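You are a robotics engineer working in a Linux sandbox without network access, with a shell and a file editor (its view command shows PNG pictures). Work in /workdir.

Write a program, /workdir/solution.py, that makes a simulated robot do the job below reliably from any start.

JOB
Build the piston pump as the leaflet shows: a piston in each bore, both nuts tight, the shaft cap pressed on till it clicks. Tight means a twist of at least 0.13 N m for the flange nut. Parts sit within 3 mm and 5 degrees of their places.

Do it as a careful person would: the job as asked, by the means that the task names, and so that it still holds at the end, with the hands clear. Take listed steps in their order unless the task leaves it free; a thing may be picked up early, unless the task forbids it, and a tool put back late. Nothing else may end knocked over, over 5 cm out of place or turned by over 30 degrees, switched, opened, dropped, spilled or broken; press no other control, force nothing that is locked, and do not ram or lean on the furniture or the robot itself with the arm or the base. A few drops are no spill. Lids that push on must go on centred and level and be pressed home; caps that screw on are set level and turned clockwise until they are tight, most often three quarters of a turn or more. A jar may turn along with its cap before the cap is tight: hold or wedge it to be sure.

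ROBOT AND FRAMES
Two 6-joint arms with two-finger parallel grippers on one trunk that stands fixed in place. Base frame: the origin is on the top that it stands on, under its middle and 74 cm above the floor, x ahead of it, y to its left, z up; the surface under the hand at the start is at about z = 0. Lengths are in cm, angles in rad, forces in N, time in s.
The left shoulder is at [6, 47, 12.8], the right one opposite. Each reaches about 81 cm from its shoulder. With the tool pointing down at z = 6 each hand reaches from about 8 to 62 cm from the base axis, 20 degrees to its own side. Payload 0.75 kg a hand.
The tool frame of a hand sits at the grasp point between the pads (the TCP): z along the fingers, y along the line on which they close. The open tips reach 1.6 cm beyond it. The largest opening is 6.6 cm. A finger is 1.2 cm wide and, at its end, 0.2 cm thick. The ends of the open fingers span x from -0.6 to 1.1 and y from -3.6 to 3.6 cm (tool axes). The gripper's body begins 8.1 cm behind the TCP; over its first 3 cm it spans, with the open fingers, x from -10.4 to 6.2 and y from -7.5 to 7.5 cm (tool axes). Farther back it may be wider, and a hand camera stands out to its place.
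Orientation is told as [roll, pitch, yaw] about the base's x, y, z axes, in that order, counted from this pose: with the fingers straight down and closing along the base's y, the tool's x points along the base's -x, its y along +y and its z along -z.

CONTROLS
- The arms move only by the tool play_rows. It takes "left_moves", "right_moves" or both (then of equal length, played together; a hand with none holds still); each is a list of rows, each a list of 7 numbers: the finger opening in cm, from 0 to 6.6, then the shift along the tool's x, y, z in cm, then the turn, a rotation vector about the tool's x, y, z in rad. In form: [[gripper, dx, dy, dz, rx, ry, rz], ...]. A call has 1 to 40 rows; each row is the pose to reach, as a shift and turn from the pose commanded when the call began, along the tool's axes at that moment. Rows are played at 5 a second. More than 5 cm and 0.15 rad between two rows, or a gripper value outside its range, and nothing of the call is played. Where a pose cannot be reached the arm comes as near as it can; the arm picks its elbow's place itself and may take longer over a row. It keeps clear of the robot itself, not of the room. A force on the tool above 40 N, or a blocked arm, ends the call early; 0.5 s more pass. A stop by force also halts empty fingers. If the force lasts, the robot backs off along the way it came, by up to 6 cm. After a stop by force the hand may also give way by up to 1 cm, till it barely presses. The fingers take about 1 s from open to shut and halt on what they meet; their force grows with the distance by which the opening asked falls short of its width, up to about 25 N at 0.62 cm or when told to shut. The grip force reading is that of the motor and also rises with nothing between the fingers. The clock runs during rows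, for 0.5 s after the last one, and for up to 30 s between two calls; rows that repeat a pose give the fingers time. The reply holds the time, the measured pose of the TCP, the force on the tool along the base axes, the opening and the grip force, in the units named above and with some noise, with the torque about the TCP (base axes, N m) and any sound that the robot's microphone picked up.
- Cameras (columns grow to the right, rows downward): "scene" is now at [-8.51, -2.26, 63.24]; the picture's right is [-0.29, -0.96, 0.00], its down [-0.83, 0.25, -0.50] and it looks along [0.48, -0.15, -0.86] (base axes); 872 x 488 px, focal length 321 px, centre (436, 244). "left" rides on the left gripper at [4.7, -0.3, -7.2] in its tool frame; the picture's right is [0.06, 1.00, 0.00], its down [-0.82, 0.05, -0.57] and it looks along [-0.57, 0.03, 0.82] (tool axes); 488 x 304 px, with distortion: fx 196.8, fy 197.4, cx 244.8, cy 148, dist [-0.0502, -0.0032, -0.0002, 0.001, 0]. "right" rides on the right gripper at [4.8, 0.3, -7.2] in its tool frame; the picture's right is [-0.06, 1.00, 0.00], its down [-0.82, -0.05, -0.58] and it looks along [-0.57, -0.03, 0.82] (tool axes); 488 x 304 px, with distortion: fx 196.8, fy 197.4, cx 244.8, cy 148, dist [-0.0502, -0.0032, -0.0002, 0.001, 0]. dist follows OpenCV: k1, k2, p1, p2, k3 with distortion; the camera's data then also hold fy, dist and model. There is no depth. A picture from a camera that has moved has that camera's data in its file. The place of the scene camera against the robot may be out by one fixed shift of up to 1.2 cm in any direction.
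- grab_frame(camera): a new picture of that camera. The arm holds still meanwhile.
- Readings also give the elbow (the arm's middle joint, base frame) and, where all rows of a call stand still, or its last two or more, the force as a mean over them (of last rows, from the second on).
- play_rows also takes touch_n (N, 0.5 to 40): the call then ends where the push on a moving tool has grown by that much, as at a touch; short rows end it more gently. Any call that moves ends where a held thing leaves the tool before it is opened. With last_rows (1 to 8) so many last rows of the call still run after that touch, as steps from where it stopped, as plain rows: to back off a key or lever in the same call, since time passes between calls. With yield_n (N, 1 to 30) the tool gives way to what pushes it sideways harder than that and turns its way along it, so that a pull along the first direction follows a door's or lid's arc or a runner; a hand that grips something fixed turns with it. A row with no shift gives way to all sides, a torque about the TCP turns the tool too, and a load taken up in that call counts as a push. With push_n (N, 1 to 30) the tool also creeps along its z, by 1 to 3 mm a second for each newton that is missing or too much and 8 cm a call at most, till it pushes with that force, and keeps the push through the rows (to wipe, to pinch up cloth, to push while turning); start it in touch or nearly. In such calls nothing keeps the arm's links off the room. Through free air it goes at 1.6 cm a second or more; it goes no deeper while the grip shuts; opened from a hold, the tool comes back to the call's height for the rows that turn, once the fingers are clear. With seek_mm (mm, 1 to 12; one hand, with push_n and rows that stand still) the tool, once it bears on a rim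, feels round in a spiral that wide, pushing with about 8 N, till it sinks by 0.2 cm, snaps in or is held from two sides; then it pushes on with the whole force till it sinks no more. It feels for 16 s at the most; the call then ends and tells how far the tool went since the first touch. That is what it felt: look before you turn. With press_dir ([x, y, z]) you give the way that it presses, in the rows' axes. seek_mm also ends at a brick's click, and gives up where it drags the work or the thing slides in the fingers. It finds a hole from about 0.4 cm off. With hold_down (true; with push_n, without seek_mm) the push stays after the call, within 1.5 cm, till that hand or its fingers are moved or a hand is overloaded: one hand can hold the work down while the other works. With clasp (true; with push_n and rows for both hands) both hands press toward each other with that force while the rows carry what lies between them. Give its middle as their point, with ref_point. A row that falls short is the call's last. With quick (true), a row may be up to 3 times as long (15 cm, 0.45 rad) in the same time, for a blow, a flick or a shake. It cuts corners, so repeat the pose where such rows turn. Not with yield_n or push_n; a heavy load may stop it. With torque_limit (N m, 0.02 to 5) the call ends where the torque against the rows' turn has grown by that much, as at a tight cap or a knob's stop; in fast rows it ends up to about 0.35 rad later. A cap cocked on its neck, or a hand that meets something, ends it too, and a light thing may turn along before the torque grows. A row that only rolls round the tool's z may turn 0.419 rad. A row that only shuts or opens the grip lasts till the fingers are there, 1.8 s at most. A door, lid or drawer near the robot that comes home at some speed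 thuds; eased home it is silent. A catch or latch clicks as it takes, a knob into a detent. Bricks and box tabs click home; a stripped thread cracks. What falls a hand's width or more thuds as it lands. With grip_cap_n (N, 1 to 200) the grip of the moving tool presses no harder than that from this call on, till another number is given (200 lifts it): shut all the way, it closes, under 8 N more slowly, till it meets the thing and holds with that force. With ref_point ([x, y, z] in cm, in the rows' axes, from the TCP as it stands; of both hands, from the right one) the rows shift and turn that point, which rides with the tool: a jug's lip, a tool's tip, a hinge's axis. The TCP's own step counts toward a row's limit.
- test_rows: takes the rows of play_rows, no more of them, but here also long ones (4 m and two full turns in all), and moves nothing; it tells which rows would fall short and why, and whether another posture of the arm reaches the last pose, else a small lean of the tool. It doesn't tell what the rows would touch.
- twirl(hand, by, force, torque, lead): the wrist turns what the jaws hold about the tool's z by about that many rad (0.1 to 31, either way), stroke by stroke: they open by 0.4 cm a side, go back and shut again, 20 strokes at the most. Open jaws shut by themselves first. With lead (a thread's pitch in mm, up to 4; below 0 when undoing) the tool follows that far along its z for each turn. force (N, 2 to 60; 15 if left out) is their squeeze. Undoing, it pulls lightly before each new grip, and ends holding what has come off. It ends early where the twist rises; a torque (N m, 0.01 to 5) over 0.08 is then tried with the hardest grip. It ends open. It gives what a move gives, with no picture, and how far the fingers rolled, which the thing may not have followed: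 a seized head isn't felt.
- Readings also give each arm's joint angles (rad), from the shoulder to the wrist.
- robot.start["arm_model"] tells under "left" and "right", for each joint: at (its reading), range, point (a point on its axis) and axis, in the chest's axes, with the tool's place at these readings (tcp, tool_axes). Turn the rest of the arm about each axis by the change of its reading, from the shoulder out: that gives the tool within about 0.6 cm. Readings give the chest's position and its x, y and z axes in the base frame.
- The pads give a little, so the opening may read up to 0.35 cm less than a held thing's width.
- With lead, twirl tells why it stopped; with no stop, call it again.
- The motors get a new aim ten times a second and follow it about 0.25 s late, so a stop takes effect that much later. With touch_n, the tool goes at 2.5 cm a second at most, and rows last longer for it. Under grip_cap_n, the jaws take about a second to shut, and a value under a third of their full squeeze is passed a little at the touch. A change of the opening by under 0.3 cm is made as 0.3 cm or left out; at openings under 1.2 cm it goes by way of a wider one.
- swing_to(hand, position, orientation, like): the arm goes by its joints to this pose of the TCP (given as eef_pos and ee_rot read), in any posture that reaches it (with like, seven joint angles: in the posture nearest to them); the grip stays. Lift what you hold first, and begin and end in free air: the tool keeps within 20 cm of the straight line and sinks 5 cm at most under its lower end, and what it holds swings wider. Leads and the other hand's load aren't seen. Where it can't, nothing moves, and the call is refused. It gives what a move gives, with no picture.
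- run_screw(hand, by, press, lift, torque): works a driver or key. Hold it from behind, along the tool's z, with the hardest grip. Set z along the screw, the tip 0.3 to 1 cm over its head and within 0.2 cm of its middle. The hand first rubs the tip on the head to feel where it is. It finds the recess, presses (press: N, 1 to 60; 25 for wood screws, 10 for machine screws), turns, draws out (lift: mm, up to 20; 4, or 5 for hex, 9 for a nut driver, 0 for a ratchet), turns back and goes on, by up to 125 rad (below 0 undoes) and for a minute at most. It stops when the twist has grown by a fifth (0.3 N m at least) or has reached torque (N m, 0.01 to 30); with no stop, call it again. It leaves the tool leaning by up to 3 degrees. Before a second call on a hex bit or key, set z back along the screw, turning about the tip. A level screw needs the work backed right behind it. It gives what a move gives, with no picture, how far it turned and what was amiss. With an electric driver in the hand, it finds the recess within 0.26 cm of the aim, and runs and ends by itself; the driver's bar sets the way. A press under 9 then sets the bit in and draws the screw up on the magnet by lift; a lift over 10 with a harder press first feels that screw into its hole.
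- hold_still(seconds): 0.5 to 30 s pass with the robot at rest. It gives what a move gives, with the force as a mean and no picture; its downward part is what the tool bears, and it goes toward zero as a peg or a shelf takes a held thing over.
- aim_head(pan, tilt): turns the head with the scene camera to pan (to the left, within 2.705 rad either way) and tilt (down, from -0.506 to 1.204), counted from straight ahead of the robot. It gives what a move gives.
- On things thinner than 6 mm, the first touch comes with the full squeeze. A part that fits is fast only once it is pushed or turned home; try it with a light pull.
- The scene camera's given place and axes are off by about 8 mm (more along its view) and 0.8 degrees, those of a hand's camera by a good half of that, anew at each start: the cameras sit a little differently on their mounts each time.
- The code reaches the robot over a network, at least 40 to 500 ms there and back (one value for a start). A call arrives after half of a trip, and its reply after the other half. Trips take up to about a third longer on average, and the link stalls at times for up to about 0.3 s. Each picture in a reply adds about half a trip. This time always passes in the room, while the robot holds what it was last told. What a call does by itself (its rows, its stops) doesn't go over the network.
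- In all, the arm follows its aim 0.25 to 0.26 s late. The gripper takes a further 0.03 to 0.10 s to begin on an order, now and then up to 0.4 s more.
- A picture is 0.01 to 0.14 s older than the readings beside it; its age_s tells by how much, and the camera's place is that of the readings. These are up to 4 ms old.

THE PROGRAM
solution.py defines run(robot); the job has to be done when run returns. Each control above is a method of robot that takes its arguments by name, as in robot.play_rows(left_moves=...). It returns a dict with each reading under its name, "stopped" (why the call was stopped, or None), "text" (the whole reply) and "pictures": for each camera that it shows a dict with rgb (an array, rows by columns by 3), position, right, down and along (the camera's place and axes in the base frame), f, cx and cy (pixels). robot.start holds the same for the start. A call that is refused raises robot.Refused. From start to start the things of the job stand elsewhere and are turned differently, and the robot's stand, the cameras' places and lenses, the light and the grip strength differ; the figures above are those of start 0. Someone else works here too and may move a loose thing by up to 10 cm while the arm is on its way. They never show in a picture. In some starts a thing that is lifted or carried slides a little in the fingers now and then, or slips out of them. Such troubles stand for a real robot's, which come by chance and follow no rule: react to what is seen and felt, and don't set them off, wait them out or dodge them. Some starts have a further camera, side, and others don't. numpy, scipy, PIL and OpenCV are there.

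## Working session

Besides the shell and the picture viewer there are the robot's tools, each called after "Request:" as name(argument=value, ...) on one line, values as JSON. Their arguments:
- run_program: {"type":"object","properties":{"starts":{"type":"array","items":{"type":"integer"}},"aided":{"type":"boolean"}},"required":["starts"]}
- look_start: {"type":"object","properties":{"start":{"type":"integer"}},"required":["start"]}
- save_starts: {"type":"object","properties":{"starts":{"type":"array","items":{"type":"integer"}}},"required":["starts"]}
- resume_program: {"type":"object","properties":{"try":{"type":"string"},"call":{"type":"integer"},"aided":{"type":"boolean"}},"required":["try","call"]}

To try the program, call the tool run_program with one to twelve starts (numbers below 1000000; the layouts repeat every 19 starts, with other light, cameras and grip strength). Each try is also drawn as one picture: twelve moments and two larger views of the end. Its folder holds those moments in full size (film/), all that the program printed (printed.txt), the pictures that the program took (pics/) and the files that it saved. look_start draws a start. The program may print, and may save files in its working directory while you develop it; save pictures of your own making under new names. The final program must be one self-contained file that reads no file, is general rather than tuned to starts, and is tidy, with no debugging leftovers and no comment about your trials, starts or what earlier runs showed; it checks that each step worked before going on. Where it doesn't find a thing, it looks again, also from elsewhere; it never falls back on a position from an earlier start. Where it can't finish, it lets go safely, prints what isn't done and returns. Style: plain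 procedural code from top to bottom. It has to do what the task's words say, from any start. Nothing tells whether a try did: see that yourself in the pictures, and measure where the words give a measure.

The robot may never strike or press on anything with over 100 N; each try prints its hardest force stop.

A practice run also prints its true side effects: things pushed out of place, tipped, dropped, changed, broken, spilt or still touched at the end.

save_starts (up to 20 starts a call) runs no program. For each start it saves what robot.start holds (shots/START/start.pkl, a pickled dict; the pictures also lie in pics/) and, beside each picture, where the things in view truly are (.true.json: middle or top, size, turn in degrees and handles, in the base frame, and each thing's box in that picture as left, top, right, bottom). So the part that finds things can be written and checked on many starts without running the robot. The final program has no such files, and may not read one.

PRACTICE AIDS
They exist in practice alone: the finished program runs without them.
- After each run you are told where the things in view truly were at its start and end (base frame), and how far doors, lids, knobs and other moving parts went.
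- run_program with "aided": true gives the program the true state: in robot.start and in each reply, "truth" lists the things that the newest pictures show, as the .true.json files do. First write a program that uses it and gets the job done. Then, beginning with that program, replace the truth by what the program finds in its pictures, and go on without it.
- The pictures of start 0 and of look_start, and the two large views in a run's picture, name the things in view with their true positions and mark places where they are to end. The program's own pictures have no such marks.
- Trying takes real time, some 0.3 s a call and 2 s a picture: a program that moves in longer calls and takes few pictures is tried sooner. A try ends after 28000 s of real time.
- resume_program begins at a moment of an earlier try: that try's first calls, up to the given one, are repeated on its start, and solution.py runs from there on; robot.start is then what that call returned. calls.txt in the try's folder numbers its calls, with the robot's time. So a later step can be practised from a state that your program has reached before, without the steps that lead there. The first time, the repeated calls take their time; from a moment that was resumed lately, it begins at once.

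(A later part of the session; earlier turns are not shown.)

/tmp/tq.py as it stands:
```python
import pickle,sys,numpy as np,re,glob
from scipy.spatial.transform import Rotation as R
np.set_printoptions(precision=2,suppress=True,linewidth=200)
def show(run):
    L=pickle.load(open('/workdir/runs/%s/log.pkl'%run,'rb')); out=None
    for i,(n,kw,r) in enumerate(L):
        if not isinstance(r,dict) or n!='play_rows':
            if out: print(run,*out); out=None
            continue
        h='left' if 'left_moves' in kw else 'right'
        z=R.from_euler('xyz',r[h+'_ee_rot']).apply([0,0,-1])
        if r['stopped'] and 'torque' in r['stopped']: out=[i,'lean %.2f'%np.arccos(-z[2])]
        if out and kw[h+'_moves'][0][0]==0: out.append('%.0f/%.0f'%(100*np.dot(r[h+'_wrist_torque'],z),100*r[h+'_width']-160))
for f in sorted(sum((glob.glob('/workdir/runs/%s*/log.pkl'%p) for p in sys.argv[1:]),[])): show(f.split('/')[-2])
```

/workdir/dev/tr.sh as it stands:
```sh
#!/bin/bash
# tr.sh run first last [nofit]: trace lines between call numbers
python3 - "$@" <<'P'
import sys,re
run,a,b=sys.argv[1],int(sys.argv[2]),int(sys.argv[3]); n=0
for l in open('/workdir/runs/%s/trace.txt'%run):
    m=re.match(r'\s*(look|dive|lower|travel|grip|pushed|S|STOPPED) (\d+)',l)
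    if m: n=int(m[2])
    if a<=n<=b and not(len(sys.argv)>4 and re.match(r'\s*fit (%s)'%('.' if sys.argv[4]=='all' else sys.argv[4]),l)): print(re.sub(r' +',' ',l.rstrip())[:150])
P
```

Request:
run_program(starts=[114,115,116,117,118,119,120,121,122,123,124,125])

```text
start 114: the program ran to its end; ended at 1912 s after 937 calls; force stops 0; side effects: none; picture: runs/075_start114/film.png
truly, at the start (base frame, cm): valve plate middle [43.1, 32.2, 2.7], turned -99.0 degrees; cylinder barrel middle [9.4, -13.6, 2.5], turned -91.0 degrees; guide collar middle [19.4, -20.8, 1.9], turned -91.0 degrees; retainer plate middle [41.8, 23.8, 2.6], turned -99.0 degrees; piston middle [5.6, 26.7, 3.6], turned -106.0 degrees; piston middle [4.5, 22.9, 3.6], turned -106.0 degrees; piston middle [3.4, 19.0, 3.6], turned -106.0 degrees; piston middle [2.3, 15.2, 3.6], turned -106.0 degrees; piston middle [8.9, 23.7, 3.6], turned -106.0 degrees; piston middle [7.8, 19.9, 3.6], turned -106.0 degrees; piston middle [6.7, 16.0, 3.6], turned -106.0 degrees; drive shaft middle [19.2, -31.8, 6.6], turned -91.0 degrees; thrust plate middle [40.5, 15.4, 2.7], turned -99.0 degrees; shaft bearing middle [19.1, -26.3, 1.8], turned -91.0 degrees; pump housing middle [31.3, -31.8, 4.9], turned -99.0 degrees; flange nut middle [14.6, -20.7, 1.9], turned -91.0 degrees
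truly, at the end (base frame, cm): drive shaft middle [23.5, 0.0, 11.0], turned -59.0 degrees; pump housing middle [23.5, 0.0, 8.9], turned -90.0 degrees; flange nut middle [23.5, -6.8, 5.9], turned -84.0 degrees; flange nut middle [23.5, 6.8, 5.9], turned -87.0 degrees; shaft cap middle [23.6, 0.0, 15.8], turned -89.0 degrees; shaft holder middle [17.1, -26.2, 2.0], turned -92.0 degrees; plate holder middle [41.7, 23.9, 1.4], turned -99.0 degrees
499 MISHAP bearing ['lower', 'follow', 'send'] [23.05 -0.07 15.36]
503 FOUND bearing barrel [23.04 -0.01 15.84  0.02 -0.01  0.06]
878 MISHAP nut 2 ['fit_nut', 'tighten', 'check_nut'] [22.98  6.75  5.45]
883 FOUND nut 2 base [22.95  6.71  5.21 -0.01 -0.   -1.5 ]
934 TEXT heard: snap
937 END OK

start 115: the program ran to its end; ended at 1725 s after 956 calls; force stops 0; side effects: none; picture: runs/075_start115/film.png
truly, at the start (base frame, cm): valve plate middle [44.5, 35.6, 2.7], turned -88.0 degrees; cylinder barrel middle [15.8, -10.8, 2.5], turned -86.0 degrees; guide collar middle [26.6, -25.2, 1.9], turned -125.0 degrees; retainer plate middle [44.8, 27.1, 2.6], turned -88.0 degrees; piston middle [7.7, 27.0, 3.6], turned -78.0 degrees; piston middle [8.5, 23.1, 3.6], turned -78.0 degrees; piston middle [9.3, 19.2, 3.6], turned -78.0 degrees; piston middle [10.2, 15.3, 3.6], turned -78.0 degrees; piston middle [12.0, 25.9, 3.6], turned -78.0 degrees; piston middle [12.8, 22.0, 3.6], turned -78.0 degrees; piston middle [13.7, 18.1, 3.6], turned -78.0 degrees; drive shaft middle [20.3, -34.3, 6.6], turned -125.0 degrees; thrust plate middle [45.1, 18.6, 2.7], turned -88.0 degrees; shaft bearing middle [23.3, -29.6, 1.8], turned -125.0 degrees; pump housing middle [46.8, -22.3, 4.9], turned -81.0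 degrees; flange nut middle [22.6, -22.5, 1.9], turned -125.0 degrees
truly, at the end (base frame, cm): drive shaft middle [28.5, 5.0, 11.0], turned -97.0 degrees; pump housing middle [28.4, 5.0, 8.9], turned -90.0 degrees; flange nut middle [28.5, -1.8, 5.9], turned -129.0 degrees; flange nut middle [28.5, 11.8, 5.9], turned -104.0 degrees; shaft cap middle [28.5, 5.0, 15.8], turned -20.0 degrees; shaft holder middle [21.5, -28.6, 2.0], turned -125.0 degrees; plate holder middle [44.8, 27.2, 1.4], turned -88.0 degrees
32 FOUND plate rack None [44.68 27.53 -0.   -0.    0.   -1.53]
153 MISHAP retainer ['carry', 'put', 'insert'] [28.59  5.17 11.15]
171 FOUND retainer None [29.02 24.75  0.01  0.01  0.    0.67]
953 TEXT heard: snap
956 END OK

start 116: the program ran to its end; ended at 1488 s after 837 calls; force stops 0; side effects: none; picture: runs/075_start116/film.png
truly, at the start (base frame, cm): valve plate middle [40.4, 26.6, 2.7], turned -100.0 degrees; cylinder barrel middle [13.5, -6.5, 2.5], turned -120.0 degrees; guide collar middle [19.6, -23.1, 1.9], turned -95.0 degrees; retainer plate middle [38.8, 18.2, 2.6], turned -100.0 degrees; piston middle [8.3, 28.7, 3.6], turned -60.0 degrees; piston middle [10.3, 25.3, 3.6], turned -60.0 degrees; piston middle [12.3, 21.8, 3.6], turned -60.0 degrees; piston middle [14.3, 18.4, 3.6], turned -60.0 degrees; piston middle [12.8, 29.0, 3.6], turned -60.0 degrees; piston middle [14.8, 25.6, 3.6], turned -60.0 degrees; piston middle [16.8, 22.1, 3.6], turned -60.0 degrees; drive shaft middle [18.5, -34.0, 6.6], turned -95.0 degrees; thrust plate middle [37.3, 9.9, 2.7], turned -100.0 degrees; shaft bearing middle [18.9, -28.5, 1.8], turned -95.0 degrees; pump housing middle [37.6, -24.1, 4.9], turned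 -86.0 degrees; flange nut middle [14.8, -22.6, 1.9], turned -95.0 degrees
truly, at the end (base frame, cm): drive shaft middle [23.5, 0.0, 11.0], turned -80.0 degrees; pump housing middle [23.5, 0.1, 8.9], turned -90.0 degrees; flange nut middle [23.5, -6.8, 5.9], turned -70.0 degrees; flange nut middle [23.5, 6.8, 5.9], turned -87.0 degrees; shaft cap middle [23.5, 0.0, 15.8], turned -109.0 degrees; shaft holder middle [16.8, -28.3, 2.0], turned -96.0 degrees
32 FOUND piston rack None [12.94 24.81 -0.   -0.    0.   -1.03]
834 TEXT heard: snap
837 END OK

start 117: the program ran to its end; ended at 1454 s after 868 calls; force stops 0; side effects: none; picture: runs/075_start117/film.png
truly, at the start (base frame, cm): valve plate middle [41.5, 23.5, 2.7], turned -90.0 degrees; cylinder barrel middle [22.5, -19.0, 2.5], turned -109.0 degrees; guide collar middle [22.3, -32.8, 1.9], turned -62.0 degrees; retainer plate middle [41.6, 15.0, 2.6], turned -90.0 degrees; drive shaft middle [27.4, -42.5, 6.6], turned -62.0 degrees; thrust plate middle [41.6, 6.5, 2.7], turned -90.0 degrees; shaft bearing middle [24.7, -37.7, 1.8], turned -62.0 degrees; pump housing middle [41.8, -31.8, 4.9], turned -98.0 degrees; flange nut middle [18.1, -35.0, 1.9], turned -62.0 degrees; flange nut middle [20.4, -39.4, 1.9], turned -62.0 degrees; shaft cap middle [22.5, -43.9, 2.2], turned -62.0 degrees; plate holder middle [41.6, 15.0, 1.4], turned -90.0 degrees; piston holder middle [15.1, 20.9, 1.5], turned -115.0 degrees; leaflet middle [64.4, -4.6, 13.3], turned -101.0 degrees; shaft holder middle [22.9, -38.6, 2.0], turned -62.0 degrees
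truly, at the end (base frame, cm): cylinder barrel middle [28.5, -5.0, 7.1], turned -93.0 degrees; drive shaft middle [28.5, -5.0, 11.0], turned -7.0 degrees; thrust plate middle [28.5, -5.0, 10.8], turned -135.0 degrees; pump housing middle [28.4, -4.9, 8.9], turned -90.0 degrees; flange nut middle [28.5, -11.8, 5.9], turned -11.0 degrees; flange nut middle [28.5, 1.8, 5.9], turned -36.0 degrees; shaft cap middle [28.5, -5.0, 15.8], turned -9.0 degrees; shaft holder middle [22.9, -38.7, 2.0], turned -62.0 degrees
32 FOUND shaft rack None [ 23.   -38.26  -0.     0.     0.    -1.09]
865 TEXT heard: snap
868 END OK

start 118: the program ran to its end; ended at 1336 s after 867 calls; force stops 0; side effects: none; picture: runs/075_start118/film.png
truly, at the start (base frame, cm): valve plate middle [1.6, -30.3, 2.7], turned 77.0 degrees; cylinder barrel middle [33.0, 10.9, 2.5], turned 97.0 degrees; guide collar middle [20.2, 18.1, 1.9], turned 87.0 degrees; retainer plate middle [3.6, -22.0, 2.6], turned 77.0 degrees; piston middle [23.6, -33.5, 3.6], turned 100.0 degrees; piston middle [22.9, -29.6, 3.6], turned 100.0 degrees; piston middle [22.2, -25.7, 3.6], turned 100.0 degrees; piston middle [21.5, -21.7, 3.6], turned 100.0 degrees; piston middle [19.3, -32.3, 3.6], turned 100.0 degrees; piston middle [18.6, -28.3, 3.6], turned 100.0 degrees; piston middle [17.9, -24.4, 3.6], turned 100.0 degrees; drive shaft middle [20.7, 29.1, 6.6], turned 87.0 degrees; thrust plate middle [5.6, -13.8, 2.7], turned 77.0 degrees; shaft bearing middle [20.6, 23.6, 1.8], turned 87.0 degrees; pump housing middle [1.4, 25.9, 4.9], turned 104.0 degrees; flange nut middle [25.0, 17.9, 1.9], turned 87.0 degrees
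truly, at the end (base frame, cm): pump housing middle [16.5, 0.0, 8.9], turned 90.0 degrees; flange nut middle [16.5, 6.8, 5.9], turned 58.0 degrees; flange nut middle [16.5, -6.8, 5.9], turned 86.0 degrees; shaft cap middle [16.5, 0.0, 15.8], turned 54.0 degrees; piston holder middle [20.6, -28.0, 1.5], turned 100.0 degrees; shaft holder middle [22.6, 23.6, 2.0], turned 87.0 degrees
32 FOUND barrel None [33.17 10.43 -0.01 -0.    0.    0.79]
864 TEXT heard: snap
867 END OK

start 119: the program ran to its end; ended at 1531 s after 857 calls; force stops 0; side effects: none; picture: runs/075_start119/film.png
truly, at the start (base frame, cm): valve plate middle [42.3, 31.3, 2.7], turned -79.0 degrees; cylinder barrel middle [15.0, -2.3, 2.5], turned -94.0 degrees; guide collar middle [25.2, -16.8, 1.9], turned -129.0 degrees; retainer plate middle [43.8, 22.9, 2.6], turned -79.0 degrees; piston middle [9.1, 29.5, 3.6], turned -102.0 degrees; piston middle [8.2, 25.6, 3.6], turned -102.0 degrees; piston middle [7.3, 21.7, 3.6], turned -102.0 degrees; piston middle [6.5, 17.8, 3.6], turned -102.0 degrees; piston middle [12.5, 26.7, 3.6], turned -102.0 degrees; piston middle [11.7, 22.8, 3.6], turned -102.0 degrees; piston middle [10.8, 18.9, 3.6], turned -102.0 degrees; drive shaft middle [18.2, -25.4, 6.6], turned -129.0 degrees; thrust plate middle [45.4, 14.6, 2.7], turned -79.0 degrees; shaft bearing middle [21.5, -21.0, 1.8], turned -129.0 degrees; pump housing middle [44.4, -18.8, 4.9], turned -110.0 degrees; flange nut middle [21.4, -13.8, 1.9], turned -129.0 degrees
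truly, at the end (base frame, cm): valve plate middle [28.5, 5.0, 4.3], turned -90.0 degrees; cylinder barrel middle [28.5, 5.0, 7.1], turned -90.0 degrees; guide collar middle [28.5, 5.0, 9.3], turned -124.0 degrees; retainer plate middle [28.5, 5.0, 9.8], turned -90.0 degrees; piston middle [30.6, 5.5, 8.1], turned -84.0 degrees; piston middle [29.4, 6.9, 8.1], turned -72.0 degrees; piston middle [27.6, 6.9, 8.1], turned -80.0 degrees; piston middle [26.9, 3.7, 8.1], turned -98.0 degrees; piston middle [28.5, 2.9, 8.1], turned -91.0 degrees; piston middle [30.1, 3.7, 8.1], turned -87.0 degrees; drive shaft middle [28.5, 5.0, 11.0], turned -122.0 degrees; thrust plate middle [28.5, 5.0, 10.7], turned -131.0 degrees; shaft bearing middle [28.5, 5.0, 11.6], turned -108.0 degrees; pump housing middle [28.6, 5.1, 8.9], turned -90.0 degrees; flange nut middle [28.5, -1.8, 5.9], turned -130.0 degrees; flange nut middle [28.5, 11.8, 5.9], turned -112.0 degrees
854 TEXT heard: snap
857 END OK

start 120: the program ran to its end; ended at 2226 s after 1334 calls; force stops 0; side effects: none; picture: runs/075_start120/film.png
truly, at the start (base frame, cm): valve plate middle [29.0, -44.7, 2.7], turned 96.0 degrees; cylinder barrel middle [61.4, 1.3, 2.5], turned 121.0 degrees; guide collar middle [64.0, 13.9, 1.9], turned 104.0 degrees; retainer plate middle [28.1, -36.2, 2.6], turned 96.0 degrees; piston middle [50.8, -43.9, 3.6], turned 57.0 degrees; piston middle [53.0, -40.6, 3.6], turned 57.0 degrees; piston middle [55.1, -37.2, 3.6], turned 57.0 degrees; piston middle [57.3, -33.8, 3.6], turned 57.0 degrees; piston middle [48.5, -40.1, 3.6], turned 57.0 degrees; piston middle [50.7, -36.7, 3.6], turned 57.0 degrees; piston middle [52.8, -33.4, 3.6], turned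 57.0 degrees; drive shaft middle [61.4, 24.6, 6.6], turned 104.0 degrees; thrust plate middle [27.2, -27.8, 2.7], turned 96.0 degrees; shaft bearing middle [62.9, 19.3, 1.8], turned 104.0 degrees; pump housing middle [40.6, 12.7, 4.9], turned 72.0 degrees; flange nut middle [68.7, 15.1, 1.9], turned 104.0 degrees
truly, at the end (base frame, cm): valve plate middle [46.5, -10.0, 4.3], turned 90.0 degrees; cylinder barrel middle [46.5, -10.0, 7.1], turned 39.0 degrees; guide collar middle [46.5, -10.0, 9.3], turned 2.0 degrees; retainer plate middle [46.5, -10.0, 9.8], turned 91.0 degrees; piston middle [48.6, -10.4, 8.1], turned 90.0 degrees; piston middle [46.5, -7.9, 8.1], turned 80.0 degrees; piston middle [45.6, -11.9, 8.1], turned 82.0 degrees; drive shaft middle [46.5, -10.0, 11.0], turned -178.0 degrees; thrust plate middle [46.5, -10.0, 10.7], turned 75.0 degrees; shaft bearing middle [46.5, -10.0, 11.6], turned 46.0 degrees; pump housing middle [46.5, -10.1, 8.9], turned 91.0 degrees; flange nut middle [46.5, -3.2, 5.9], turned 35.0 degrees; flange nut middle [46.5, -16.8, 5.9], turned 84.0 degrees; shaft cap middle [46.5, -10.0, 15.8], turned 34.0 degrees; plate holder middle [28.1, -36.3, 1.4], turned 96.0 degrees; piston holder middle [52.3, -37.8, 1.5], turned 58.0 degrees
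529 FOUND shaft None [37.07  1.59  0.66 -1.35  1.1   1.36]
534 MISHAP shaft [] [37.07  1.59  0.66]
542 FOUND shaft None [36.3   1.16  0.97 -1.45  1.04  1.31]
551 MISHAP shaft [] [36.17  1.05  4.35]
567 FOUND shaft None [41.75  2.86  0.96 -0.75  1.48  0.72]
1331 TEXT heard: snap
1334 END OK

start 121: the program ran to its end; ended at 1827 s after 992 calls; force stops 0; side effects: none; picture: runs/075_start121/film.png
truly, at the start (base frame, cm): valve plate middle [37.0, 20.9, 2.7], turned -61.0 degrees; cylinder barrel middle [25.8, -19.5, 2.5], turned -121.0 degrees; guide collar middle [15.0, -21.7, 1.9], turned -119.0 degrees; retainer plate middle [41.2, 13.5, 2.6], turned -61.0 degrees; piston middle [7.3, 24.3, 3.6], turned -91.0 degrees; piston middle [7.3, 20.3, 3.6], turned -91.0 degrees; piston middle [7.2, 16.3, 3.6], turned -91.0 degrees; piston middle [7.2, 12.3, 3.6], turned -91.0 degrees; piston middle [11.3, 22.2, 3.6], turned -91.0 degrees; piston middle [11.2, 18.2, 3.6], turned -91.0 degrees; piston middle [11.2, 14.2, 3.6], turned -91.0 degrees; drive shaft middle [9.7, -31.3, 6.6], turned -119.0 degrees; thrust plate middle [45.4, 6.1, 2.7], turned -61.0 degrees; shaft bearing middle [12.2, -26.4, 1.8], turned -119.0 degrees; pump housing middle [40.2, -23.3, 4.9], turned -84.0 degrees; flange nut middle [10.8, -19.4, 1.9], turned -119.0 degrees
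truly, at the end (base frame, cm): drive shaft middle [28.5, -5.0, 11.0], turned -125.0 degrees; pump housing middle [28.6, -5.1, 8.9], turned -90.0 degrees; flange nut middle [28.5, -11.8, 5.9], turned -131.0 degrees; flange nut middle [28.5, 1.8, 5.9], turned -156.0 degrees; shaft cap middle [28.5, -5.0, 15.8], turned -163.0 degrees
32 FOUND shaft rack None [ 10.75 -25.37   0.    -0.    -0.    -2.08]
443 MISHAP piston 3 ['press_in', 'press', 'check_seats'] 
449 FOUND piston 3 barrel [26.79 -3.96  7.85 -0.07 -0.01  1.06]
451 MISHAP piston 3 ['press_in', 'press', 'check_seats'] 
455 FOUND piston 3 barrel [26.85 -3.88  7.72 -0.06 -0.    0.96]
989 TEXT heard: snap
992 END OK

start 122: the program ran to its end; ended at 1407 s after 864 calls; force stops 0; side effects: none; picture: runs/075_start122/film.png
truly, at the start (base frame, cm): valve plate middle [44.0, 32.8, 2.7], turned -96.0 degrees; cylinder barrel middle [18.5, -1.9, 2.5], turned -83.0 degrees; guide collar middle [16.6, -22.9, 1.9], turned -91.0 degrees; retainer plate middle [43.1, 24.4, 2.6], turned -96.0 degrees; piston middle [8.1, 31.5, 3.6], turned -90.0 degrees; piston middle [8.1, 27.5, 3.6], turned -90.0 degrees; piston middle [8.1, 23.5, 3.6], turned -90.0 degrees; piston middle [8.0, 19.5, 3.6], turned -90.0 degrees; piston middle [12.1, 29.5, 3.6], turned -90.0 degrees; piston middle [12.1, 25.5, 3.6], turned -90.0 degrees; piston middle [12.1, 21.5, 3.6], turned -90.0 degrees; drive shaft middle [16.4, -33.9, 6.6], turned -91.0 degrees; thrust plate middle [42.3, 15.9, 2.7], turned -96.0 degrees; shaft bearing middle [16.3, -28.4, 1.8], turned -91.0 degrees; pump housing middle [45.5, -20.4, 4.9], turned -99.0 degrees; flange nut middle [11.8, -22.9, 1.9], turned -91.0 degrees
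truly, at the end (base frame, cm): drive shaft middle [28.5, 5.0, 11.0], turned 28.0 degrees; pump housing middle [28.6, 5.0, 8.9], turned -90.0 degrees; flange nut middle [28.5, -1.8, 5.9], turned -72.0 degrees; flange nut middle [28.5, 11.8, 5.9], turned -45.0 degrees; shaft cap middle [28.5, 5.0, 15.8], turned 34.0 degrees; plate holder middle [43.1, 24.4, 1.4], turned -96.0 degrees; shaft holder middle [14.3, -28.4, 2.0], turned -91.0 degrees
32 FOUND piston rack None [ 9.51 25.63 -0.    0.    0.   -1.57]
35 FOUND shaft rack None [ 13.95 -28.41  -0.    -0.    -0.    -1.58]
37 FOUND barrel None [18.1  -1.88 -0.   -0.    0.    0.36]
861 TEXT heard: snap
864 END OK

start 123: the program ran to its end; ended at 1622 s after 904 calls; force stops 0; side effects: none; picture: runs/075_start123/film.png
truly, at the start (base frame, cm): valve plate middle [44.4, 19.5, 2.7], turned -88.0 degrees; cylinder barrel middle [12.1, -10.7, 2.5], turned -94.0 degrees; guide collar middle [10.2, -21.4, 1.9], turned -57.0 degrees; retainer plate middle [44.7, 11.0, 2.6], turned -88.0 degrees; piston middle [19.8, 20.0, 3.6], turned -64.0 degrees; piston middle [21.6, 16.4, 3.6], turned -64.0 degrees; piston middle [23.3, 12.9, 3.6], turned -64.0 degrees; piston middle [25.1, 9.3, 3.6], turned -64.0 degrees; piston middle [24.3, 20.0, 3.6], turned -64.0 degrees; piston middle [26.0, 16.4, 3.6], turned -64.0 degrees; piston middle [27.8, 12.8, 3.6], turned -64.0 degrees; drive shaft middle [16.1, -30.7, 6.6], turned -57.0 degrees; thrust plate middle [45.0, 2.5, 2.7], turned -88.0 degrees; shaft bearing middle [13.0, -26.2, 1.8], turned -57.0 degrees; pump housing middle [47.0, -25.9, 4.9], turned -83.0 degrees; flange nut middle [6.1, -24.0, 1.9], turned -57.0 degrees
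truly, at the end (base frame, cm): valve plate middle [28.5, -5.0, 4.3], turned -90.0 degrees; cylinder barrel middle [28.5, -5.0, 7.1], turned -89.0 degrees; guide collar middle [28.6, -4.9, 9.3], turned -60.0 degrees; retainer plate middle [28.5, -4.9, 9.8], turned -89.0 degrees; drive shaft middle [28.5, -5.0, 11.0], turned -59.0 degrees; thrust plate middle [28.5, -5.0, 10.7], turned -124.0 degrees; shaft bearing middle [28.5, -4.9, 11.6], turned -69.0 degrees; pump housing middle [28.6, -5.0, 8.9], turned -90.0 degrees; flange nut middle [28.5, -11.8, 5.9], turned -77.0 degrees; flange nut middle [28.5, 1.8, 5.9], turned -94.0 degrees; shaft cap middle [28.6, -4.9, 15.8], turned -68.0 degrees
901 TEXT heard: snap
904 END OK

start 124: the program ran to its end; ended at 1479 s after 882 calls; force stops 0; side effects: none; picture: runs/075_start124/film.png
truly, at the start (base frame, cm): valve plate middle [46.4, 33.9, 2.7], turned -95.0 degrees; cylinder barrel middle [20.4, -10.8, 2.5], turned -121.0 degrees; guide collar middle [22.4, -22.0, 1.9], turned -109.0 degrees; retainer plate middle [45.7, 25.4, 2.6], turned -95.0 degrees; piston middle [18.2, 25.4, 3.6], turned -113.0 degrees; piston middle [16.7, 21.7, 3.6], turned -113.0 degrees; piston middle [15.2, 18.0, 3.6], turned -113.0 degrees; piston middle [13.6, 14.3, 3.6], turned -113.0 degrees; piston middle [21.2, 22.0, 3.6], turned -113.0 degrees; piston middle [19.6, 18.3, 3.6], turned -113.0 degrees; piston middle [18.1, 14.6, 3.6], turned -113.0 degrees; drive shaft middle [18.8, -32.4, 6.6], turned -109.0 degrees; thrust plate middle [44.9, 16.9, 2.7], turned -95.0 degrees; shaft bearing middle [20.4, -27.1, 1.8], turned -109.0 degrees; pump housing middle [44.5, -24.1, 4.9], turned -100.0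 degrees; flange nut middle [17.8, -20.4, 1.9], turned -109.0 degrees
truly, at the end (base frame, cm): cylinder barrel middle [28.5, 5.0, 7.1], turned -141.0 degrees; guide collar middle [28.5, 5.0, 9.3], turned -90.0 degrees; drive shaft middle [28.5, 5.0, 11.0], turned -85.0 degrees; thrust plate middle [28.5, 5.0, 10.7], turned -140.0 degrees; shaft bearing middle [28.5, 5.0, 11.6], turned -127.0 degrees; pump housing middle [28.5, 5.1, 8.9], turned -90.0 degrees; flange nut middle [28.5, -1.8, 5.9], turned -85.0 degrees; flange nut middle [28.5, 11.8, 5.9], turned -105.0 degrees; shaft cap middle [28.5, 5.0, 15.8], turned -95.0 degrees; plate holder middle [45.7, 25.4, 1.4], turned -95.0 degrees; shaft holder middle [18.4, -26.5, 2.0], turned -109.0 degrees
34 FOUND plate rack None [43.59 25.91  0.01  0.   -0.   -1.66]
37 FOUND shaft rack None [ 16.39 -26.14   0.    -0.    -0.    -1.9 ]
839 MISHAP cap ['carry', 'take', 'check_place'] [ 12.15 -29.46   1.18]
847 FOUND cap None [ 16.44 -25.48   1.06  -0.02   0.02   0.01]
879 TEXT heard: snap
882 END OK

start 125: the program ran to its end; ended at 1485 s after 881 calls; force stops 0; side effects: none; picture: runs/075_start125/film.png
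truly, at the start (base frame, cm): valve plate middle [47.9, 23.3, 2.7], turned -100.0 degrees; cylinder barrel middle [13.6, -22.4, 2.5], turned -87.0 degrees; guide collar middle [28.6, -26.1, 1.9], turned -100.0 degrees; retainer plate middle [46.4, 15.0, 2.6], turned -100.0 degrees; piston middle [22.8, 23.3, 3.6], turned -53.0 degrees; piston middle [25.2, 20.1, 3.6], turned -53.0 degrees; piston middle [27.6, 16.9, 3.6], turned -53.0 degrees; piston middle [30.0, 13.7, 3.6], turned -53.0 degrees; piston middle [27.2, 24.1, 3.6], turned -53.0 degrees; piston middle [29.6, 20.9, 3.6], turned -53.0 degrees; piston middle [32.0, 17.7, 3.6], turned -53.0 degrees; drive shaft middle [26.7, -36.9, 6.6], turned -100.0 degrees; thrust plate middle [44.9, 6.6, 2.7], turned -100.0 degrees; shaft bearing middle [27.4, -31.5, 1.8], turned -100.0 degrees; pump housing middle [41.1, -31.3, 4.9], turned -62.0 degrees; flange nut middle [23.9, -25.3, 1.9], turned -100.0 degrees
truly, at the end (base frame, cm): drive shaft middle [28.5, -5.0, 11.0], turned -61.0 degrees; pump housing middle [28.5, -5.1, 8.9], turned -90.0 degrees; flange nut middle [28.5, -11.8, 5.9], turned -72.0 degrees; flange nut middle [28.5, 1.8, 5.9], turned -99.0 degrees; shaft cap middle [28.6, -5.0, 15.8], turned -60.0 degrees; shaft holder middle [25.5, -31.1, 2.0], turned -100.0 degrees; piston holder middle [28.0, 19.7, 1.5], turned -53.0 degrees
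878 TEXT heard: snap
881 END OK
```

```bash
cd /workdir/dev && python3 /tmp/tq.py 075 | cut -c1-200; for s in 114 115 116 117 118 119 120 121 122 123 124 125; do echo "== $s"; grep -h "^!!" /workdir/runs/075_start$s/trace.txt | grep -v "END OK\|snap" | sed 's/  */ /g' | cut -c1-130; grep -h "rests valve\|rests thrust\|rests housing" /workdir/runs/075_start$s/trace.txt | sed 's/  */ /g'; grep -h "^  pressed" /workdir/runs/075_start$s/trace.txt | awk '{printf "%.2f ", $2} END {print ""}'; done
```

```text
075_start114 726 lean 0.17 15/5 -16/5 -18/7 -28/7 -25/8 -28/8
075_start114 871 lean 0.21 7/5 -20/5 -32/7 -31/7 -38/9
075_start114 892 lean 0.12 -1/5 -20/5 -22/7 -26/7 -26/8 -24/9
075_start115 742 lean 0.08 12/2 -16/2 -24/2 -23/2 -27/2 -34/5 -31/5
075_start115 910 lean 0.19 13/5 -12/5 -21/5 -22/5 -25/5 -29/5 -25/8
075_start116 650 lean 0.10 17/1 -17/1 -22/1 -28/3 -31/3 -32/6
075_start116 796 lean 0.13 7/3 -19/3 -29/3 -30/3 -27/6
075_start117 677 lean 0.17 26/2 -11/-2 -24/-2 -32/2 -37/2
075_start117 829 lean 0.10 12/2 -25/2 -25/2 -32/2
075_start118 678 lean 0.07 16/5 -17/1 -24/1 -30/5 -33/5
075_start118 818 lean 0.19 4/5 -16/5 -24/5 -26/5 -24/5 -27/5 -29/8 -34/8
075_start119 663 lean 0.20 14/0 -18/0 -30/0 -29/0 -29/4
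075_start119 808 lean 0.13 28/0 -8/0 -21/0 -29/0 -32/4 -31/4
075_start120 907 lean 0.35 -4/5 -16/6 -19/6 -19/6 -22/8 -16/9 -16/10
075_start120 959 lean 0.35 -3/6 -18/6 -13/6 -14/6 -16/9 -20/10 -12/12
075_start120 980 lean 0.35 1/10 -17/10 -16/12 -12/12 -11/12 -14/13 -15/14 -18/14 -16/16
075_start120 1003 lean 0.35 -2/6 -11/6 -20/6 -18/9 -13/9 -19/10 -13/12
075_start120 1028 lean 0.35 0/6 -15/6 -20/6 -13/8 -26/9 -15/9 -16/10 -16/12
075_start120 1067 lean 0.35 -1/6 -15/6 -17/6 -20/8 -18/9 -20/10 -9/12
075_start120 1105 lean 0.34 11/1 -21/1 -22/1 -28/2 -31/4 -30/5
075_start120 1269 lean 0.09 14/2 -7/1 -23/2 -26/2 -29/2 -38/4
075_start121 795 lean 0.08 9/3 -23/0 -29/3 -30/3 -31/3
075_start121 943 lean 0.16 18/3 -15/3 -19/3 -26/3 -31/3 -34/6
075_start122 656 lean 0.09 24/1 -10/1 -29/1 -28/1 -41/3
075_start122 819 lean 0.11 11/1 -20/1 -23/1 -32/1 -34/3 -32/3
075_start123 709 lean 0.06 3/5 -24/1 -25/5 -37/5
075_start123 857 lean 0.08 9/5 -23/1 -28/5 -28/5 -30/5
075_start124 660 lean 0.14 11/2 -17/2 -21/2 -21/2 -27/5 -38/7
075_start124 825 lean 0.11 5/2 -16/1 -24/2 -27/2 -33/4
075_start125 686 lean 0.14 23/2 -4/0 -19/0 -31/2 -32/2 -40/4
075_start125 836 lean 0.12 20/4 -16/4 -21/4 -32/4 -32/4 -37/6
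== 114
!! MISHAP bearing ['lower', 'follow', 'send'] [23.05 -0.07 15.36]
!! FOUND bearing barrel [23.04 -0.01 15.84 0.02 -0.01 0.06]
!! MISHAP nut 2 ['fit_nut', 'tighten', 'check_nut'] [22.98 6.75 5.45]
!! FOUND nut 2 base [22.95 6.71 5.21 -0.01 -0. -1.5 ]
 rests valve plate [-0.02 0.01 -0.01 0. 0. 0. ]
 rests thrust plate [ 0. -0.02 -0.03 0.01 -0. 0. ]
 rests housing [-0.03 -0.02 0. 0. 0. 0.01]
0.01 0.05 0.03 0.05 0.06 0.07 0.14 0.17 0.11 
== 115
!! FOUND plate rack None [44.68 27.53 -0. -0. 0. -1.53]
!! MISHAP retainer ['carry', 'put', 'insert'] [28.59 5.17 11.15]
!! FOUND retainer None [29.02 24.75 0.01 0.01 0. 0.67]
 rests valve plate [-0. 0.01 -0.01 0.01 -0. 0.01]
 rests thrust plate [-0.06 0.02 0. 0.01 -0.01 0. ]
 rests housing [ 0. 0.07 0.04 -0. -0. 0.01]
0.06 0.07 0.08 0.07 0.10 0.07 0.07 0.12 0.08 
== 116
!! FOUND piston rack None [12.94 24.81 -0. -0. 0. -1.03]
 rests valve plate [-0.03 0.01 -0.03 0. -0. 0. ]
 rests thrust plate [ 0.01 0.06 -0.06 0.01 -0. -0. ]
 rests housing [ 0.01 -0.04 0.04 -0.01 -0. 0.01]
0.01 0.07 0.02 0.02 0.10 -0.01 0.09 0.12 0.10 
== 117
!! FOUND shaft rack None [ 23. -38.26 -0. 0. 0. -1.09]
 rests valve plate [-0.03 0.01 -0.02 0. 0. 0. ]
 rests thrust plate [-0.02 -0.08 -0. 0. -0. -0. ]
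 rests housing [ 0.1 0.07 0.01 -0. 0. 0. ]
0.07 -0.02 0.02 0.01 -0.01 0.00 -0.00 0.02 -0.06 
== 118
!! FOUND barrel None [33.17 10.43 -0.01 -0. 0. 0.79]
 rests valve plate [ 0. -0.02 0.02 0. 0. -0. ]
 rests thrust plate [-0. -0.04 0.05 -0. -0.01 0. ]
 rests housing [-0.03 0.05 0.04 -0. -0. 0.02]
0.05 0.03 0.07 0.04 0.04 0.09 0.14 0.17 0.18 
== 119
 rests valve plate [-0.03 0. -0.03 0. -0. -0. ]
 rests thrust plate [ 0.06 0.02 -0.01 0. -0.01 -0. ]
 rests housing [ 0. -0. 0.07 0. 0. -0. ]
0.03 0.02 0.02 0.01 0.03 0.01 0.02 0.06 0.00 
== 120
!! FOUND barrel None [61.14 0.93 -0.01 -0. 0. 0.28]
!! MISHAP collar ['carry', 'take', 'check_place'] [34.98 -9.04 -0.01]
!! FOUND collar None [ 33.43 -14.77 -0.01 0.02 -0.01 0.06]
!! MISHAP shaft ['hand_over', 'carry', 'put'] [32. 0. 0.]
!! FOUND shaft None [37.07 1.59 0.66 -1.35 1.1 1.36]
!! MISHAP shaft [] [37.07 1.59 0.66]
!! FOUND shaft None [36.3 1.16 0.97 -1.45 1.04 1.31]
!! MISHAP shaft [] [36.17 1.05 4.35]
!! FOUND shaft None [41.75 2.86 0.96 -0.75 1.48 0.72]
 rests valve plate [-0.03 0. 0. -0.01 -0. -0. ]
 rests thrust plate [-0.08 -0.05 -0.02 0.01 -0.01 0. ]
 rests housing [-0.08 -0.06 0.02 0. 0. 0. ]
 rests housing [ 0.04 0.03 0.03 -0. -0. 0. ]
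0.03 0.03 0.00 0.03 0.02 0.06 0.07 0.03 0.01 
== 121
!! FOUND shaft rack None [ 10.75 -25.37 0. -0. -0. -2.08]
!! MISHAP piston 3 ['press_in', 'press', 'check_seats'] 
!! FOUND piston 3 barrel [26.79 -3.96 7.85 -0.07 -0.01 1.06]
!! MISHAP piston 3 ['press_in', 'press', 'check_seats'] 
!! FOUND piston 3 barrel [26.85 -3.88 7.72 -0.06 -0. 0.96]
 rests valve plate [ 0.03 -0.01 0.01 0. -0. 0. ]
 rests thrust plate [ 0.02 -0. 0.05 -0.01 -0.02 0. ]
 rests housing [-0.09 -0.04 0.03 -0. -0. 0.01]
0.02 -0.06 -0.02 -0.01 0.01 0.04 0.02 0.65 0.02 -0.01 
== 122
!! FOUND piston rack None [ 9.51 25.63 -0. 0. 0. -1.57]
!! FOUND shaft rack None [ 13.95 -28.41 -0. -0. -0. -1.58]
!! FOUND barrel None [18.1 -1.88 -0. -0. 0. 0.36]
 rests valve plate [-0. 0.02 -0.02 0. -0. 0.01]
 rests thrust plate [-0.02 0.05 -0.05 0.01 -0. -0. ]
 rests housing [-0.03 0.03 0.05 0.01 0.01 0.01]
-0.02 0.03 0.02 0.03 0.04 0.03 0.02 0.03 0.00 
== 123
 rests valve plate [ 0.02 0.05 -0.01 0. 0. 0. ]
 rests thrust plate [ 0.06 0.02 0.06 0. 0. -0. ]
 rests housing [ 0.04 -0.07 0. 0. 0. -0. ]
-0.01 0.00 -0.00 0.01 -0.04 0.02 0.01 0.05 -0.02 
== 124
!! FOUND plate rack None [43.59 25.91 0.01 0. -0. -1.66]
!! FOUND shaft rack None [ 16.39 -26.14 0. -0. -0. -1.9 ]
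!! MISHAP cap ['carry', 'take', 'check_place'] [ 12.15 -29.46 1.18]
!! FOUND cap None [ 16.44 -25.48 1.06 -0.02 0.02 0.01]
 rests valve plate [-0. -0.01 -0.02 0. -0. 0. ]
 rests thrust plate [-0.07 -0.09 0.03 0.01 -0.02 -0. ]
 rests housing [0.03 0.13 0.04 0.01 0. 0.02]
-0.01 0.02 0.00 0.01 0.03 0.02 0.01 0.03 -0.01 
== 125
 rests valve plate [-0.01 0.01 0. 0. 0. -0.02]
 rests thrust plate [ 0.08 0.06 -0.02 0.01 -0. -0. ]
 rests housing [-0.04 -0. -0.01 -0. 0. -0. ]
0.06 0.05 0.04 0.02 0.06 0.05 0.07 0.08 0.03 
```

```bash
cd /workdir/dev && ./tr.sh 075_start121 412 470 all | cut -c1-130
```

```text
 look 413 right
 onseat piston 7 True [-0.01 -0. -0.04 0.01 0.01 0. ]
 pressed 0.013886534619599544
== checkpoint s8 call 413 t 773.0 cpu 39
STEP 9 piston in bore 3
TAKE piston 3 left tilt 0.30 [ 7.46 16.43 1.19]
 travel 414 right [ 32. -47. 36.] miss [ 0.03 -0.24 -0.03] t 778.6
 travel 415 left [ 7.46 16.19 14.17] miss [-0.07 0.02 0.15] t 783.1
 look 416 left
 dive 417 [ 0.8 -1.2 0.7] rot [1. 2. 3.] n 3 trim [-3. -0. 1. -0. 0. -2.]
 look 418 left
 dive 419 [1.2 0.1 0.6] rot [-2. 1. 2.] n 4 trim [-3. -1. 3. -0. -2. -3.]
 dive 420 [-0. 0.4 -1.6] rot [-0. 0. 3.] n 5 trim [-4. -3. 2. 0. 0. -5.]
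 grip 421 0 -> width 1.18 force 30.3
 slide 422 [ 7.6 16.24 9.81]
 look 423 left
 hold True [-1.53 -0.02 -4.61 -0. 0.29 0. ]
PUT piston 3 barrel [-0.47 2.05 1.1 -0. -0. -2.24]
 travel 424 left [26.89 -4.4 17.9 ] miss [-0.13 -0.06 0.13] t 799.4
 look 425 left
 hold True [-1.52 -0. -4.64 -0. 0.29 0. ]
 dive 426 [ 0. -1.3 -1.7] rot [-1. 1. -1.] n 3 trim [-2. 1. 3. 0. -1. -1.]
 look 427 left
 hold True [-1.52 -0. -4.66 -0. 0.29 0. ]
 dive 428 [ 0.4 -0.7 -0.8] rot [-1. -1. 3.] n 4 trim [-2. -0. 4. 0. -1. -2.]
 dive 429 [-1. 0.7 0.1] rot [-2. -1. 1.] n 5 trim [-2. 0. 3. 1. -2. -2.]
 dive 430 [-0.7 1.2 0.4] rot [-2. 1. 0.] n 6 trim [-3. 1. 3. 0. -3. -3.]
 dive 431 [-0.1 0.4 -0.4] rot [0. 0. 1.] n 7 trim [-3. 1. 2. 0. -2. -4.]
 dive 432 [2. 0.1 2.1] rot [11. 5. 2.] n 7 trim [-3. 1. 2. 0. -2. -4.]
 lower 433 [26.98 -4.49 14.3 ] lag [2.1 0.2 5.6] [0.6, -4.9, 8.2]
 lower 434 [26.88 -4.41 13.56] lag [ 2.5 -0.3 3.9] [0.6, -0.9, 5.3]
 lower 435 [26.9 -4.34 12.82] lag [ 2.8 -0.2 4.1] [1.0, -4.1, 8.7]
 lower 436 [26.76 -4.11 12.45] lag [ 0.5 -0.6 1.2] [-1.1, -1.2, 5.0]
 pushed 436 left -0.28 [-2.4 -0.4 -2.8]
 lower 437 [26.76 -4.11 12.45] lag [ 0.1 -0. 0.8] [3.0, -5.7, 5.0]
 look 438 left
 hold True [-1.01 -0.02 -4.64 -0. 0.2 0. ]
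 grip 439 3.0 -> width 3.01 force 0.1
 slide 440 [26.81 -4.28 15.62]
 rests piston 3 [ 0. -0. 2.1 0. 0. 0. ]
PRESS ['piston 3']
 travel 441 left [32. 47. 36.] miss [-0.36 0.05 -0.03] t 831.9
 travel 442 right [27.09 -4.04 17.66] miss [-0.17 -0.06 -0.17] t 836.5
 look 443 right
 onseat piston 3 False
!! MISHAP piston 3 ['press_in', 'press', 'check_seats']
== checkpoint mishap443 call 443 t 836.5 cpu 43
 grip 444 1.46 -> width 1.44 force 0.0
 slide 445 [27.27 -3.88 21.94]
 LOOK AT [26.84 -4.28 10.44] 8.3 0
 travel 446 right [25.52 -6.97 18.74] miss [ 0.14 -0.34 0.03] t 842.9
 look 447 right
 onseat piston 3 False
 LOOK AT [26.84 -4.28 10.44] 8.3 0.8
 travel 448 right [27.85 -7.1 18.74] miss [-0.22 0.07 -0.12] t 846.6
 look 449 right
 onseat piston 3 True [ 0.1 0.2 2.12 -0.06 0.03 0.02]
!! FOUND piston 3 barrel [26.79 -3.96 7.85 -0.07 -0.01 1.06]
PRESS ['piston 3']
 travel 450 right [26.45 -3.36 17.67] miss [-0.16 0.13 0.02] t 849.9
 look 451 right
 onseat piston 3 False
!! MISHAP piston 3 ['press_in', 'press', 'check_seats']
== checkpoint mishap451 call 451 t 849.9 cpu 45
 grip 452 1.52 -> width 1.5 force 0.0
 slide 453 [26.64 -3.4 21.81]
 LOOK AT [26.93 -4.15 10.44] 8.3 0
 travel 454 right [25.61 -6.84 18.74] miss [-0.03 -0.07 -0.07] t 857.9
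 look 455 right
 onseat piston 3 True [ 0.09 0.17 1.99 -0.05 0.03 -0.03]
!! FOUND piston 3 barrel [26.85 -3.88 7.72 -0.06 -0. 0.96]
PRESS ['piston 3']
 travel 456 right [26.56 -3.31 17.55] miss [-0.07 -0. -0.08] t 862.8
 look 457 right
 onseat piston 3 True [ 0.02 0.27 1.81 -0.05 0.01 -0. ]
 dive 458 [1.1 0.9 0.5] rot [-3. -2. 2.] n 3 trim [-0. 0. 2. 1. 4. 2.]
 look 459 right
 dive 460 [-0.9 0. -0.8] rot [-2. 1. -0.] n 4 trim [-0. 2. -1. 1. 7. 2.]
 dive 461 [ 0.9 -0. 0.9] rot [ 0. 0. -0.] n 5 trim [-0. 1. 2. 1. 5. 2.]
 lower 462 [26.7 -3.39 14.5 ] lag [ 1.6 -0.4 5.6] [2.8, 7.9, 5.8]
 lower 463 [26.6 -3.57 14.37] lag [ 0.7 -0.5 10. ] [4.3, 6.3, 8.0]
 lower 464 [26.6 -3.62 13.38] lag [-0. -1. 5.5] [-0.8, -3.8, 8.4]
 lower 465 [26.72 -3.56 12.76] lag [ 0.5 -2.1 8.1] [3.3, -0.6, 9.0]
 lower 466 [26.72 -3.52 12.24] lag [ 1. -2.8 8. ] [2.1, -1.6, 12.0]
 lower 467 [26.71 -3.53 12.23] lag [ 1.3 -3.5 10.3] [3.2, -0.9, 15.7]
 lower 468 [26.71 -3.54 12.23] lag [ 1.3 -3.6 12.6] [3.7, 0.0, 19.6]
 lower 469 [26.71 -3.55 12.22] lag [ 1.3 -3.6 14.8] [2.6, 0.4, 21.0]
 pushed 469 left 0.04 [ 0.6 -1.3 0.4]
 slide 470 [26.69 -3.58 17.43]
```

```bash
cd /workdir/dev && ./tr.sh 075_start115 96 156 all | grep -v "dive" | cut -c1-130; echo; ./tr.sh 075_start120 498 600 all | grep -v "dive\|lower" | cut -c1-130
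```

```text
 look 97 right
 hold True [-0.33 -0.02 -1.93 0.19 0. 3.13]
 lower 102 [28.57 5.31 10.67] lag [0.5 0.1 0.3] [2.9, 2.8, 2.8]
 pushed 102 left 0.03 [0.6 0.1 0.3]
 lower 103 [28.56 5.31 10.62] lag [-0.1 0.1 0.3] [2.6, 5.4, 0.8]
 look 104 right
 hold True [-0.33 -0.02 -1.92 0.17 -0. 3.13]
 grip 105 4.0 -> width 3.98 force 0.1
 slide 106 [28.46 5.2 14.41]
 look 107 right
 rests collar [-0.01 -0.02 0.01 -0. 0.02 0. ]
== checkpoint s2 call 107 t 191.0 cpu 19
STEP 3 retainer
TAKE retainer left tilt 0.00 [44.78 27.5 2.39]
 travel 108 right [ 32. -47. 36.] miss [-0.07 0.03 -0.19] t 197.0
 travel 109 left [45.13 27.38 14.13] miss [ 0.01 0.01 -0.03] t 200.5
 look 110 left
 look 112 left
 grip 114 0 -> width 5.68 force 22.9
 slide 115 [45.13 27.47 7.79]
 look 116 left
 hold True [-0.43 0.01 -1.48 0. -0.01 -1.2 ]
PUT retainer barrel [ 0. 0. 4.9 -0. -0. -2.69]
 travel 117 left [28.66 4.78 14.47] miss [ 0.2 -0.08 -0.12] t 214.7
 look 118 left
 hold True [-0.44 0.01 -1.49 0. -0.02 -1.2 ]
 look 120 left
 hold True [-0.44 0.01 -1.49 0. -0.01 -1.2 ]
 look 126 left
 hold True [-0.46 -0.01 -1.38 0.02 -0.07 -1.2 ]
 slide 127 [28.76 4.92 12.36]
 look 128 left
 hold True [-0.48 -0.01 -1.34 0.01 -0.09 -1.21]
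 look 135 left
 hold True [-0.45 0.01 -1.28 0.11 -0.22 -1.2 ]
 slide 136 [28.69 4.83 12.29]
 look 137 left
 hold True [-0.44 0.01 -1.31 0.12 -0.23 -1.2 ]
 look 144 left
 hold True [-0.49 0.02 -1.07 0.18 -0.18 -1.21]
 slide 145 [28.66 4.41 11.98]
 look 146 left
 hold True [-0.5 0.03 -1.07 0.19 -0.17 -1.2 ]
 look 151 left
 hold True [-0.54 0.08 -0.81 0.27 -0.17 -1.19]
 slide 152 [28.77 4.51 11.8 ]
 look 153 left
 hold True [-0.55 0.1 -0.81 0.28 -0.17 -1.18]
!! MISHAP retainer ['carry', 'put', 'insert'] [28.59 5.17 11.15]
== checkpoint mishap153 call 153 t 300.9 cpu 23
 travel 154 left [29. 24. 5.69] miss [-0.18 -0.04 -0.08] t 305.8
 lower 155 [29.02 23.9 5.1 ] lag [ 0.9 -0.5 0.2] [0.3, -1.0, 3.1]
 lower 156 [29.12 24.01 4.42] lag [1.4 0.6 0.2] [0.6, -1.1, 3.1]

 pushed 499 left 0.06 [ 1.8 -0.1 0.6]
 slide 500 [48.11 -8.23 17.64]
 look 501 right
 onseat piston 3 True [ 0.05 0.01 -0.04 -0.01 0. -0. ]
 pressed 0.05653107827896875
== checkpoint s9 call 501 t 797.6 cpu 81
STEP 10 shaft
HAND OVER shaft
TAKE shaft left tilt 0.45 [61.34 24.74 1.16]
 travel 502 right [ 32. -47. 36.] miss [-0.06 -0. 0.19] t 809.4
 travel 503 left [61.43 24.7 16.9 ] miss [ 0.12 0.04 -0.25] t 813.2
 look 504 left
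 look 506 left
 grip 509 0 -> width 1.5 force 30.1
 slide 510 [61.34 24.82 12.33]
 look 511 left
 hold True [-3.81 -0.03 -6.76 0.58 0.28 2.18]
PUT shaft None [32. 0. 0. 0. 0. 1.2]
 travel 512 left [31.99 0.04 10.76] miss [ 0.16 -0.05 0.22] t 830.4
 look 513 left
 hold True [-3.82 -0.07 -6.76 0.57 0.29 2.18]
 look 515 left
 hold True [-3.84 -0.11 -6.76 0.58 0.3 2.19]
 look 518 left
 hold True [-3.8 -0.1 -6.77 0.58 0.3 2.19]
 grip 519 2.8 -> width 2.79 force 0.6
 slide 520 [31.96 0.18 14.19]
 look 521 left
!! MISHAP shaft ['hand_over', 'carry', 'put'] [32. 0. 0.]
== checkpoint mishap521 call 521 t 841.6 cpu 90
 grip 522 3.99 -> width 4.0 force 0.0
 slide 523 [31.85 0.23 18.09]
 LOOK AT [32. 0. 0.] 24 0
 travel 524 left [27.64 7.88 24. ] miss [-0.08 0.08 -0.22] t 847.0
 look 525 left
 LOOK AT [35.79 6.76 0.74] 8 0
 travel 526 left [32.22 11.59 8.74] miss [-0.06 -0.06 -0.36] t 852.2
 look 527 left
 LOOK AT [35.79 6.76 0.74] 8 0.9
 travel 528 left [32.79 6.86 8.74] miss [ 0.01 0.05 -0.21] t 858.2
 look 529 left
!! FOUND shaft None [37.07 1.59 0.66 -1.35 1.1 1.36]
 travel 530 left [36.14 6.29 6.94] miss [-0.01 0.04 -0.21] t 863.2
 slide 533 [33.51 4.64 2.67]
 slide 534 [33.58 4.63 5.67]
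!! MISHAP shaft [] [37.07 1.59 0.66]
== checkpoint mishap534 call 534 t 870.5 cpu 97
 grip 535 1.2 -> width 1.2 force 0.0
 slide 536 [33.64 4.63 9.82]
 LOOK AT [37.07 1.59 0. ] 24 0
 travel 537 left [31.99 9.01 24. ] miss [-0.05 -0.12 0.01] t 875.5
 look 538 left
 LOOK AT [34.82 6.13 0.74] 8 0
 travel 539 left [33.09 8.58 8.74] miss [-0.21 -0.13 -0.24] t 880.3
 look 540 left
 LOOK AT [34.82 6.13 0.74] 8 0.9
 travel 541 left [31.82 6.3 8.74] miss [-0.03 -0.03 -0.06] t 886.3
 look 542 left
!! FOUND shaft None [36.3 1.16 0.97 -1.45 1.04 1.31]
TAKE shaft right tilt 1.90 [36.3 1.16 0.97]
 travel 543 left [32. 47. 36.] miss [-0.1 0.17 0.05] t 891.8
 travel 544 right [35.28 4.82 14.16] miss [-0.09 0.22 -0.01] t 897.2
 look 545 right
 look 547 right
 grip 549 0 -> width 1.51 force 30.1
 slide 550 [35.17 4.73 5.54]
 look 551 right
 hold True [-3.97 -0.01 -0.07 0. 1.89 0. ]
!! MISHAP shaft [] [36.17 1.05 4.35]
== checkpoint mishap551 call 551 t 905.5 cpu 104
 travel 552 right [44. 6. 7.52] miss [0.04 0.15 0.31] t 911.1
 pushed 557 left -0.09 [ 1.8 0.8 -0.9]
 grip 559 2.71 -> width 2.7 force 0.1
 slide 560 [43.93 6.09 6.91]
 LOOK AT [42.36 3.87 0. ] 24 0
 travel 561 right [33.63 -8.33 24. ] miss [ 0.18 -0.11 0.21] t 924.8
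 look 562 right
 LOOK AT [44.99 7.94 0.74] 8 0
 travel 563 right [ 32. -47. 36.] miss [-0.04 0.12 0.13] t 931.2
 travel 564 left [42.87 10.06 8.74] miss [-0.09 -0.11 -0.23] t 935.6
 look 565 left
 LOOK AT [44.99 7.94 0.74] 8 0.9
 travel 566 left [36.05 6.92 16.74] miss [-0.04 -0.05 0.03] t 940.9
 look 567 left
!! FOUND shaft None [41.75 2.86 0.96 -0.75 1.48 0.72]
TAKE shaft left tilt 0.85 [41.75 2.86 0.96]
 travel 568 left [46.8 9.71 13.43] miss [-0.26 -0.2 -0.51] t 945.3
 look 569 left
 look 571 left
 grip 573 0 -> width 1.52 force 30.2
 slide 574 [46.75 9.91 4.98]
 look 575 left
 hold True [-5.9 0.04 -6.16 0. 0.84 -0. ]
PUT shaft shaft rack [ 5.5 2.2 1.2 -0. -0. -2.24]
 travel 577 left [60.5 24.82 15.44] miss [ 0.06 -0.15 0.16] t 961.4
 look 578 left
 hold True [-5.87 0.04 -6.19 0. 0.84 -0. ]
 look 580 left
 hold True [-5.85 0.03 -6.21 0. 0.84 -0. ]
 pushed 589 left -0.05 [-1.7 0.1 -0.5]
 look 591 left
 hold True [-6.06 -0.03 -6.14 -0. 0.86 0. ]
 grip 592 2.8 -> width 2.81 force 0.0
 slide 593 [60.22 24.9 15.66]
 look 594 left
 rests shaft [-0.02 0.01 -0.05 0. 0.01 0.01]
HAND OVER shaft
TAKE shaft left tilt 0.45 [61.06 24.57 1.07]
 travel 595 left [61.15 24.53 16.81] miss [ 0.14 0.02 -0.01] t 994.7
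 look 596 left
 look 598 left
```

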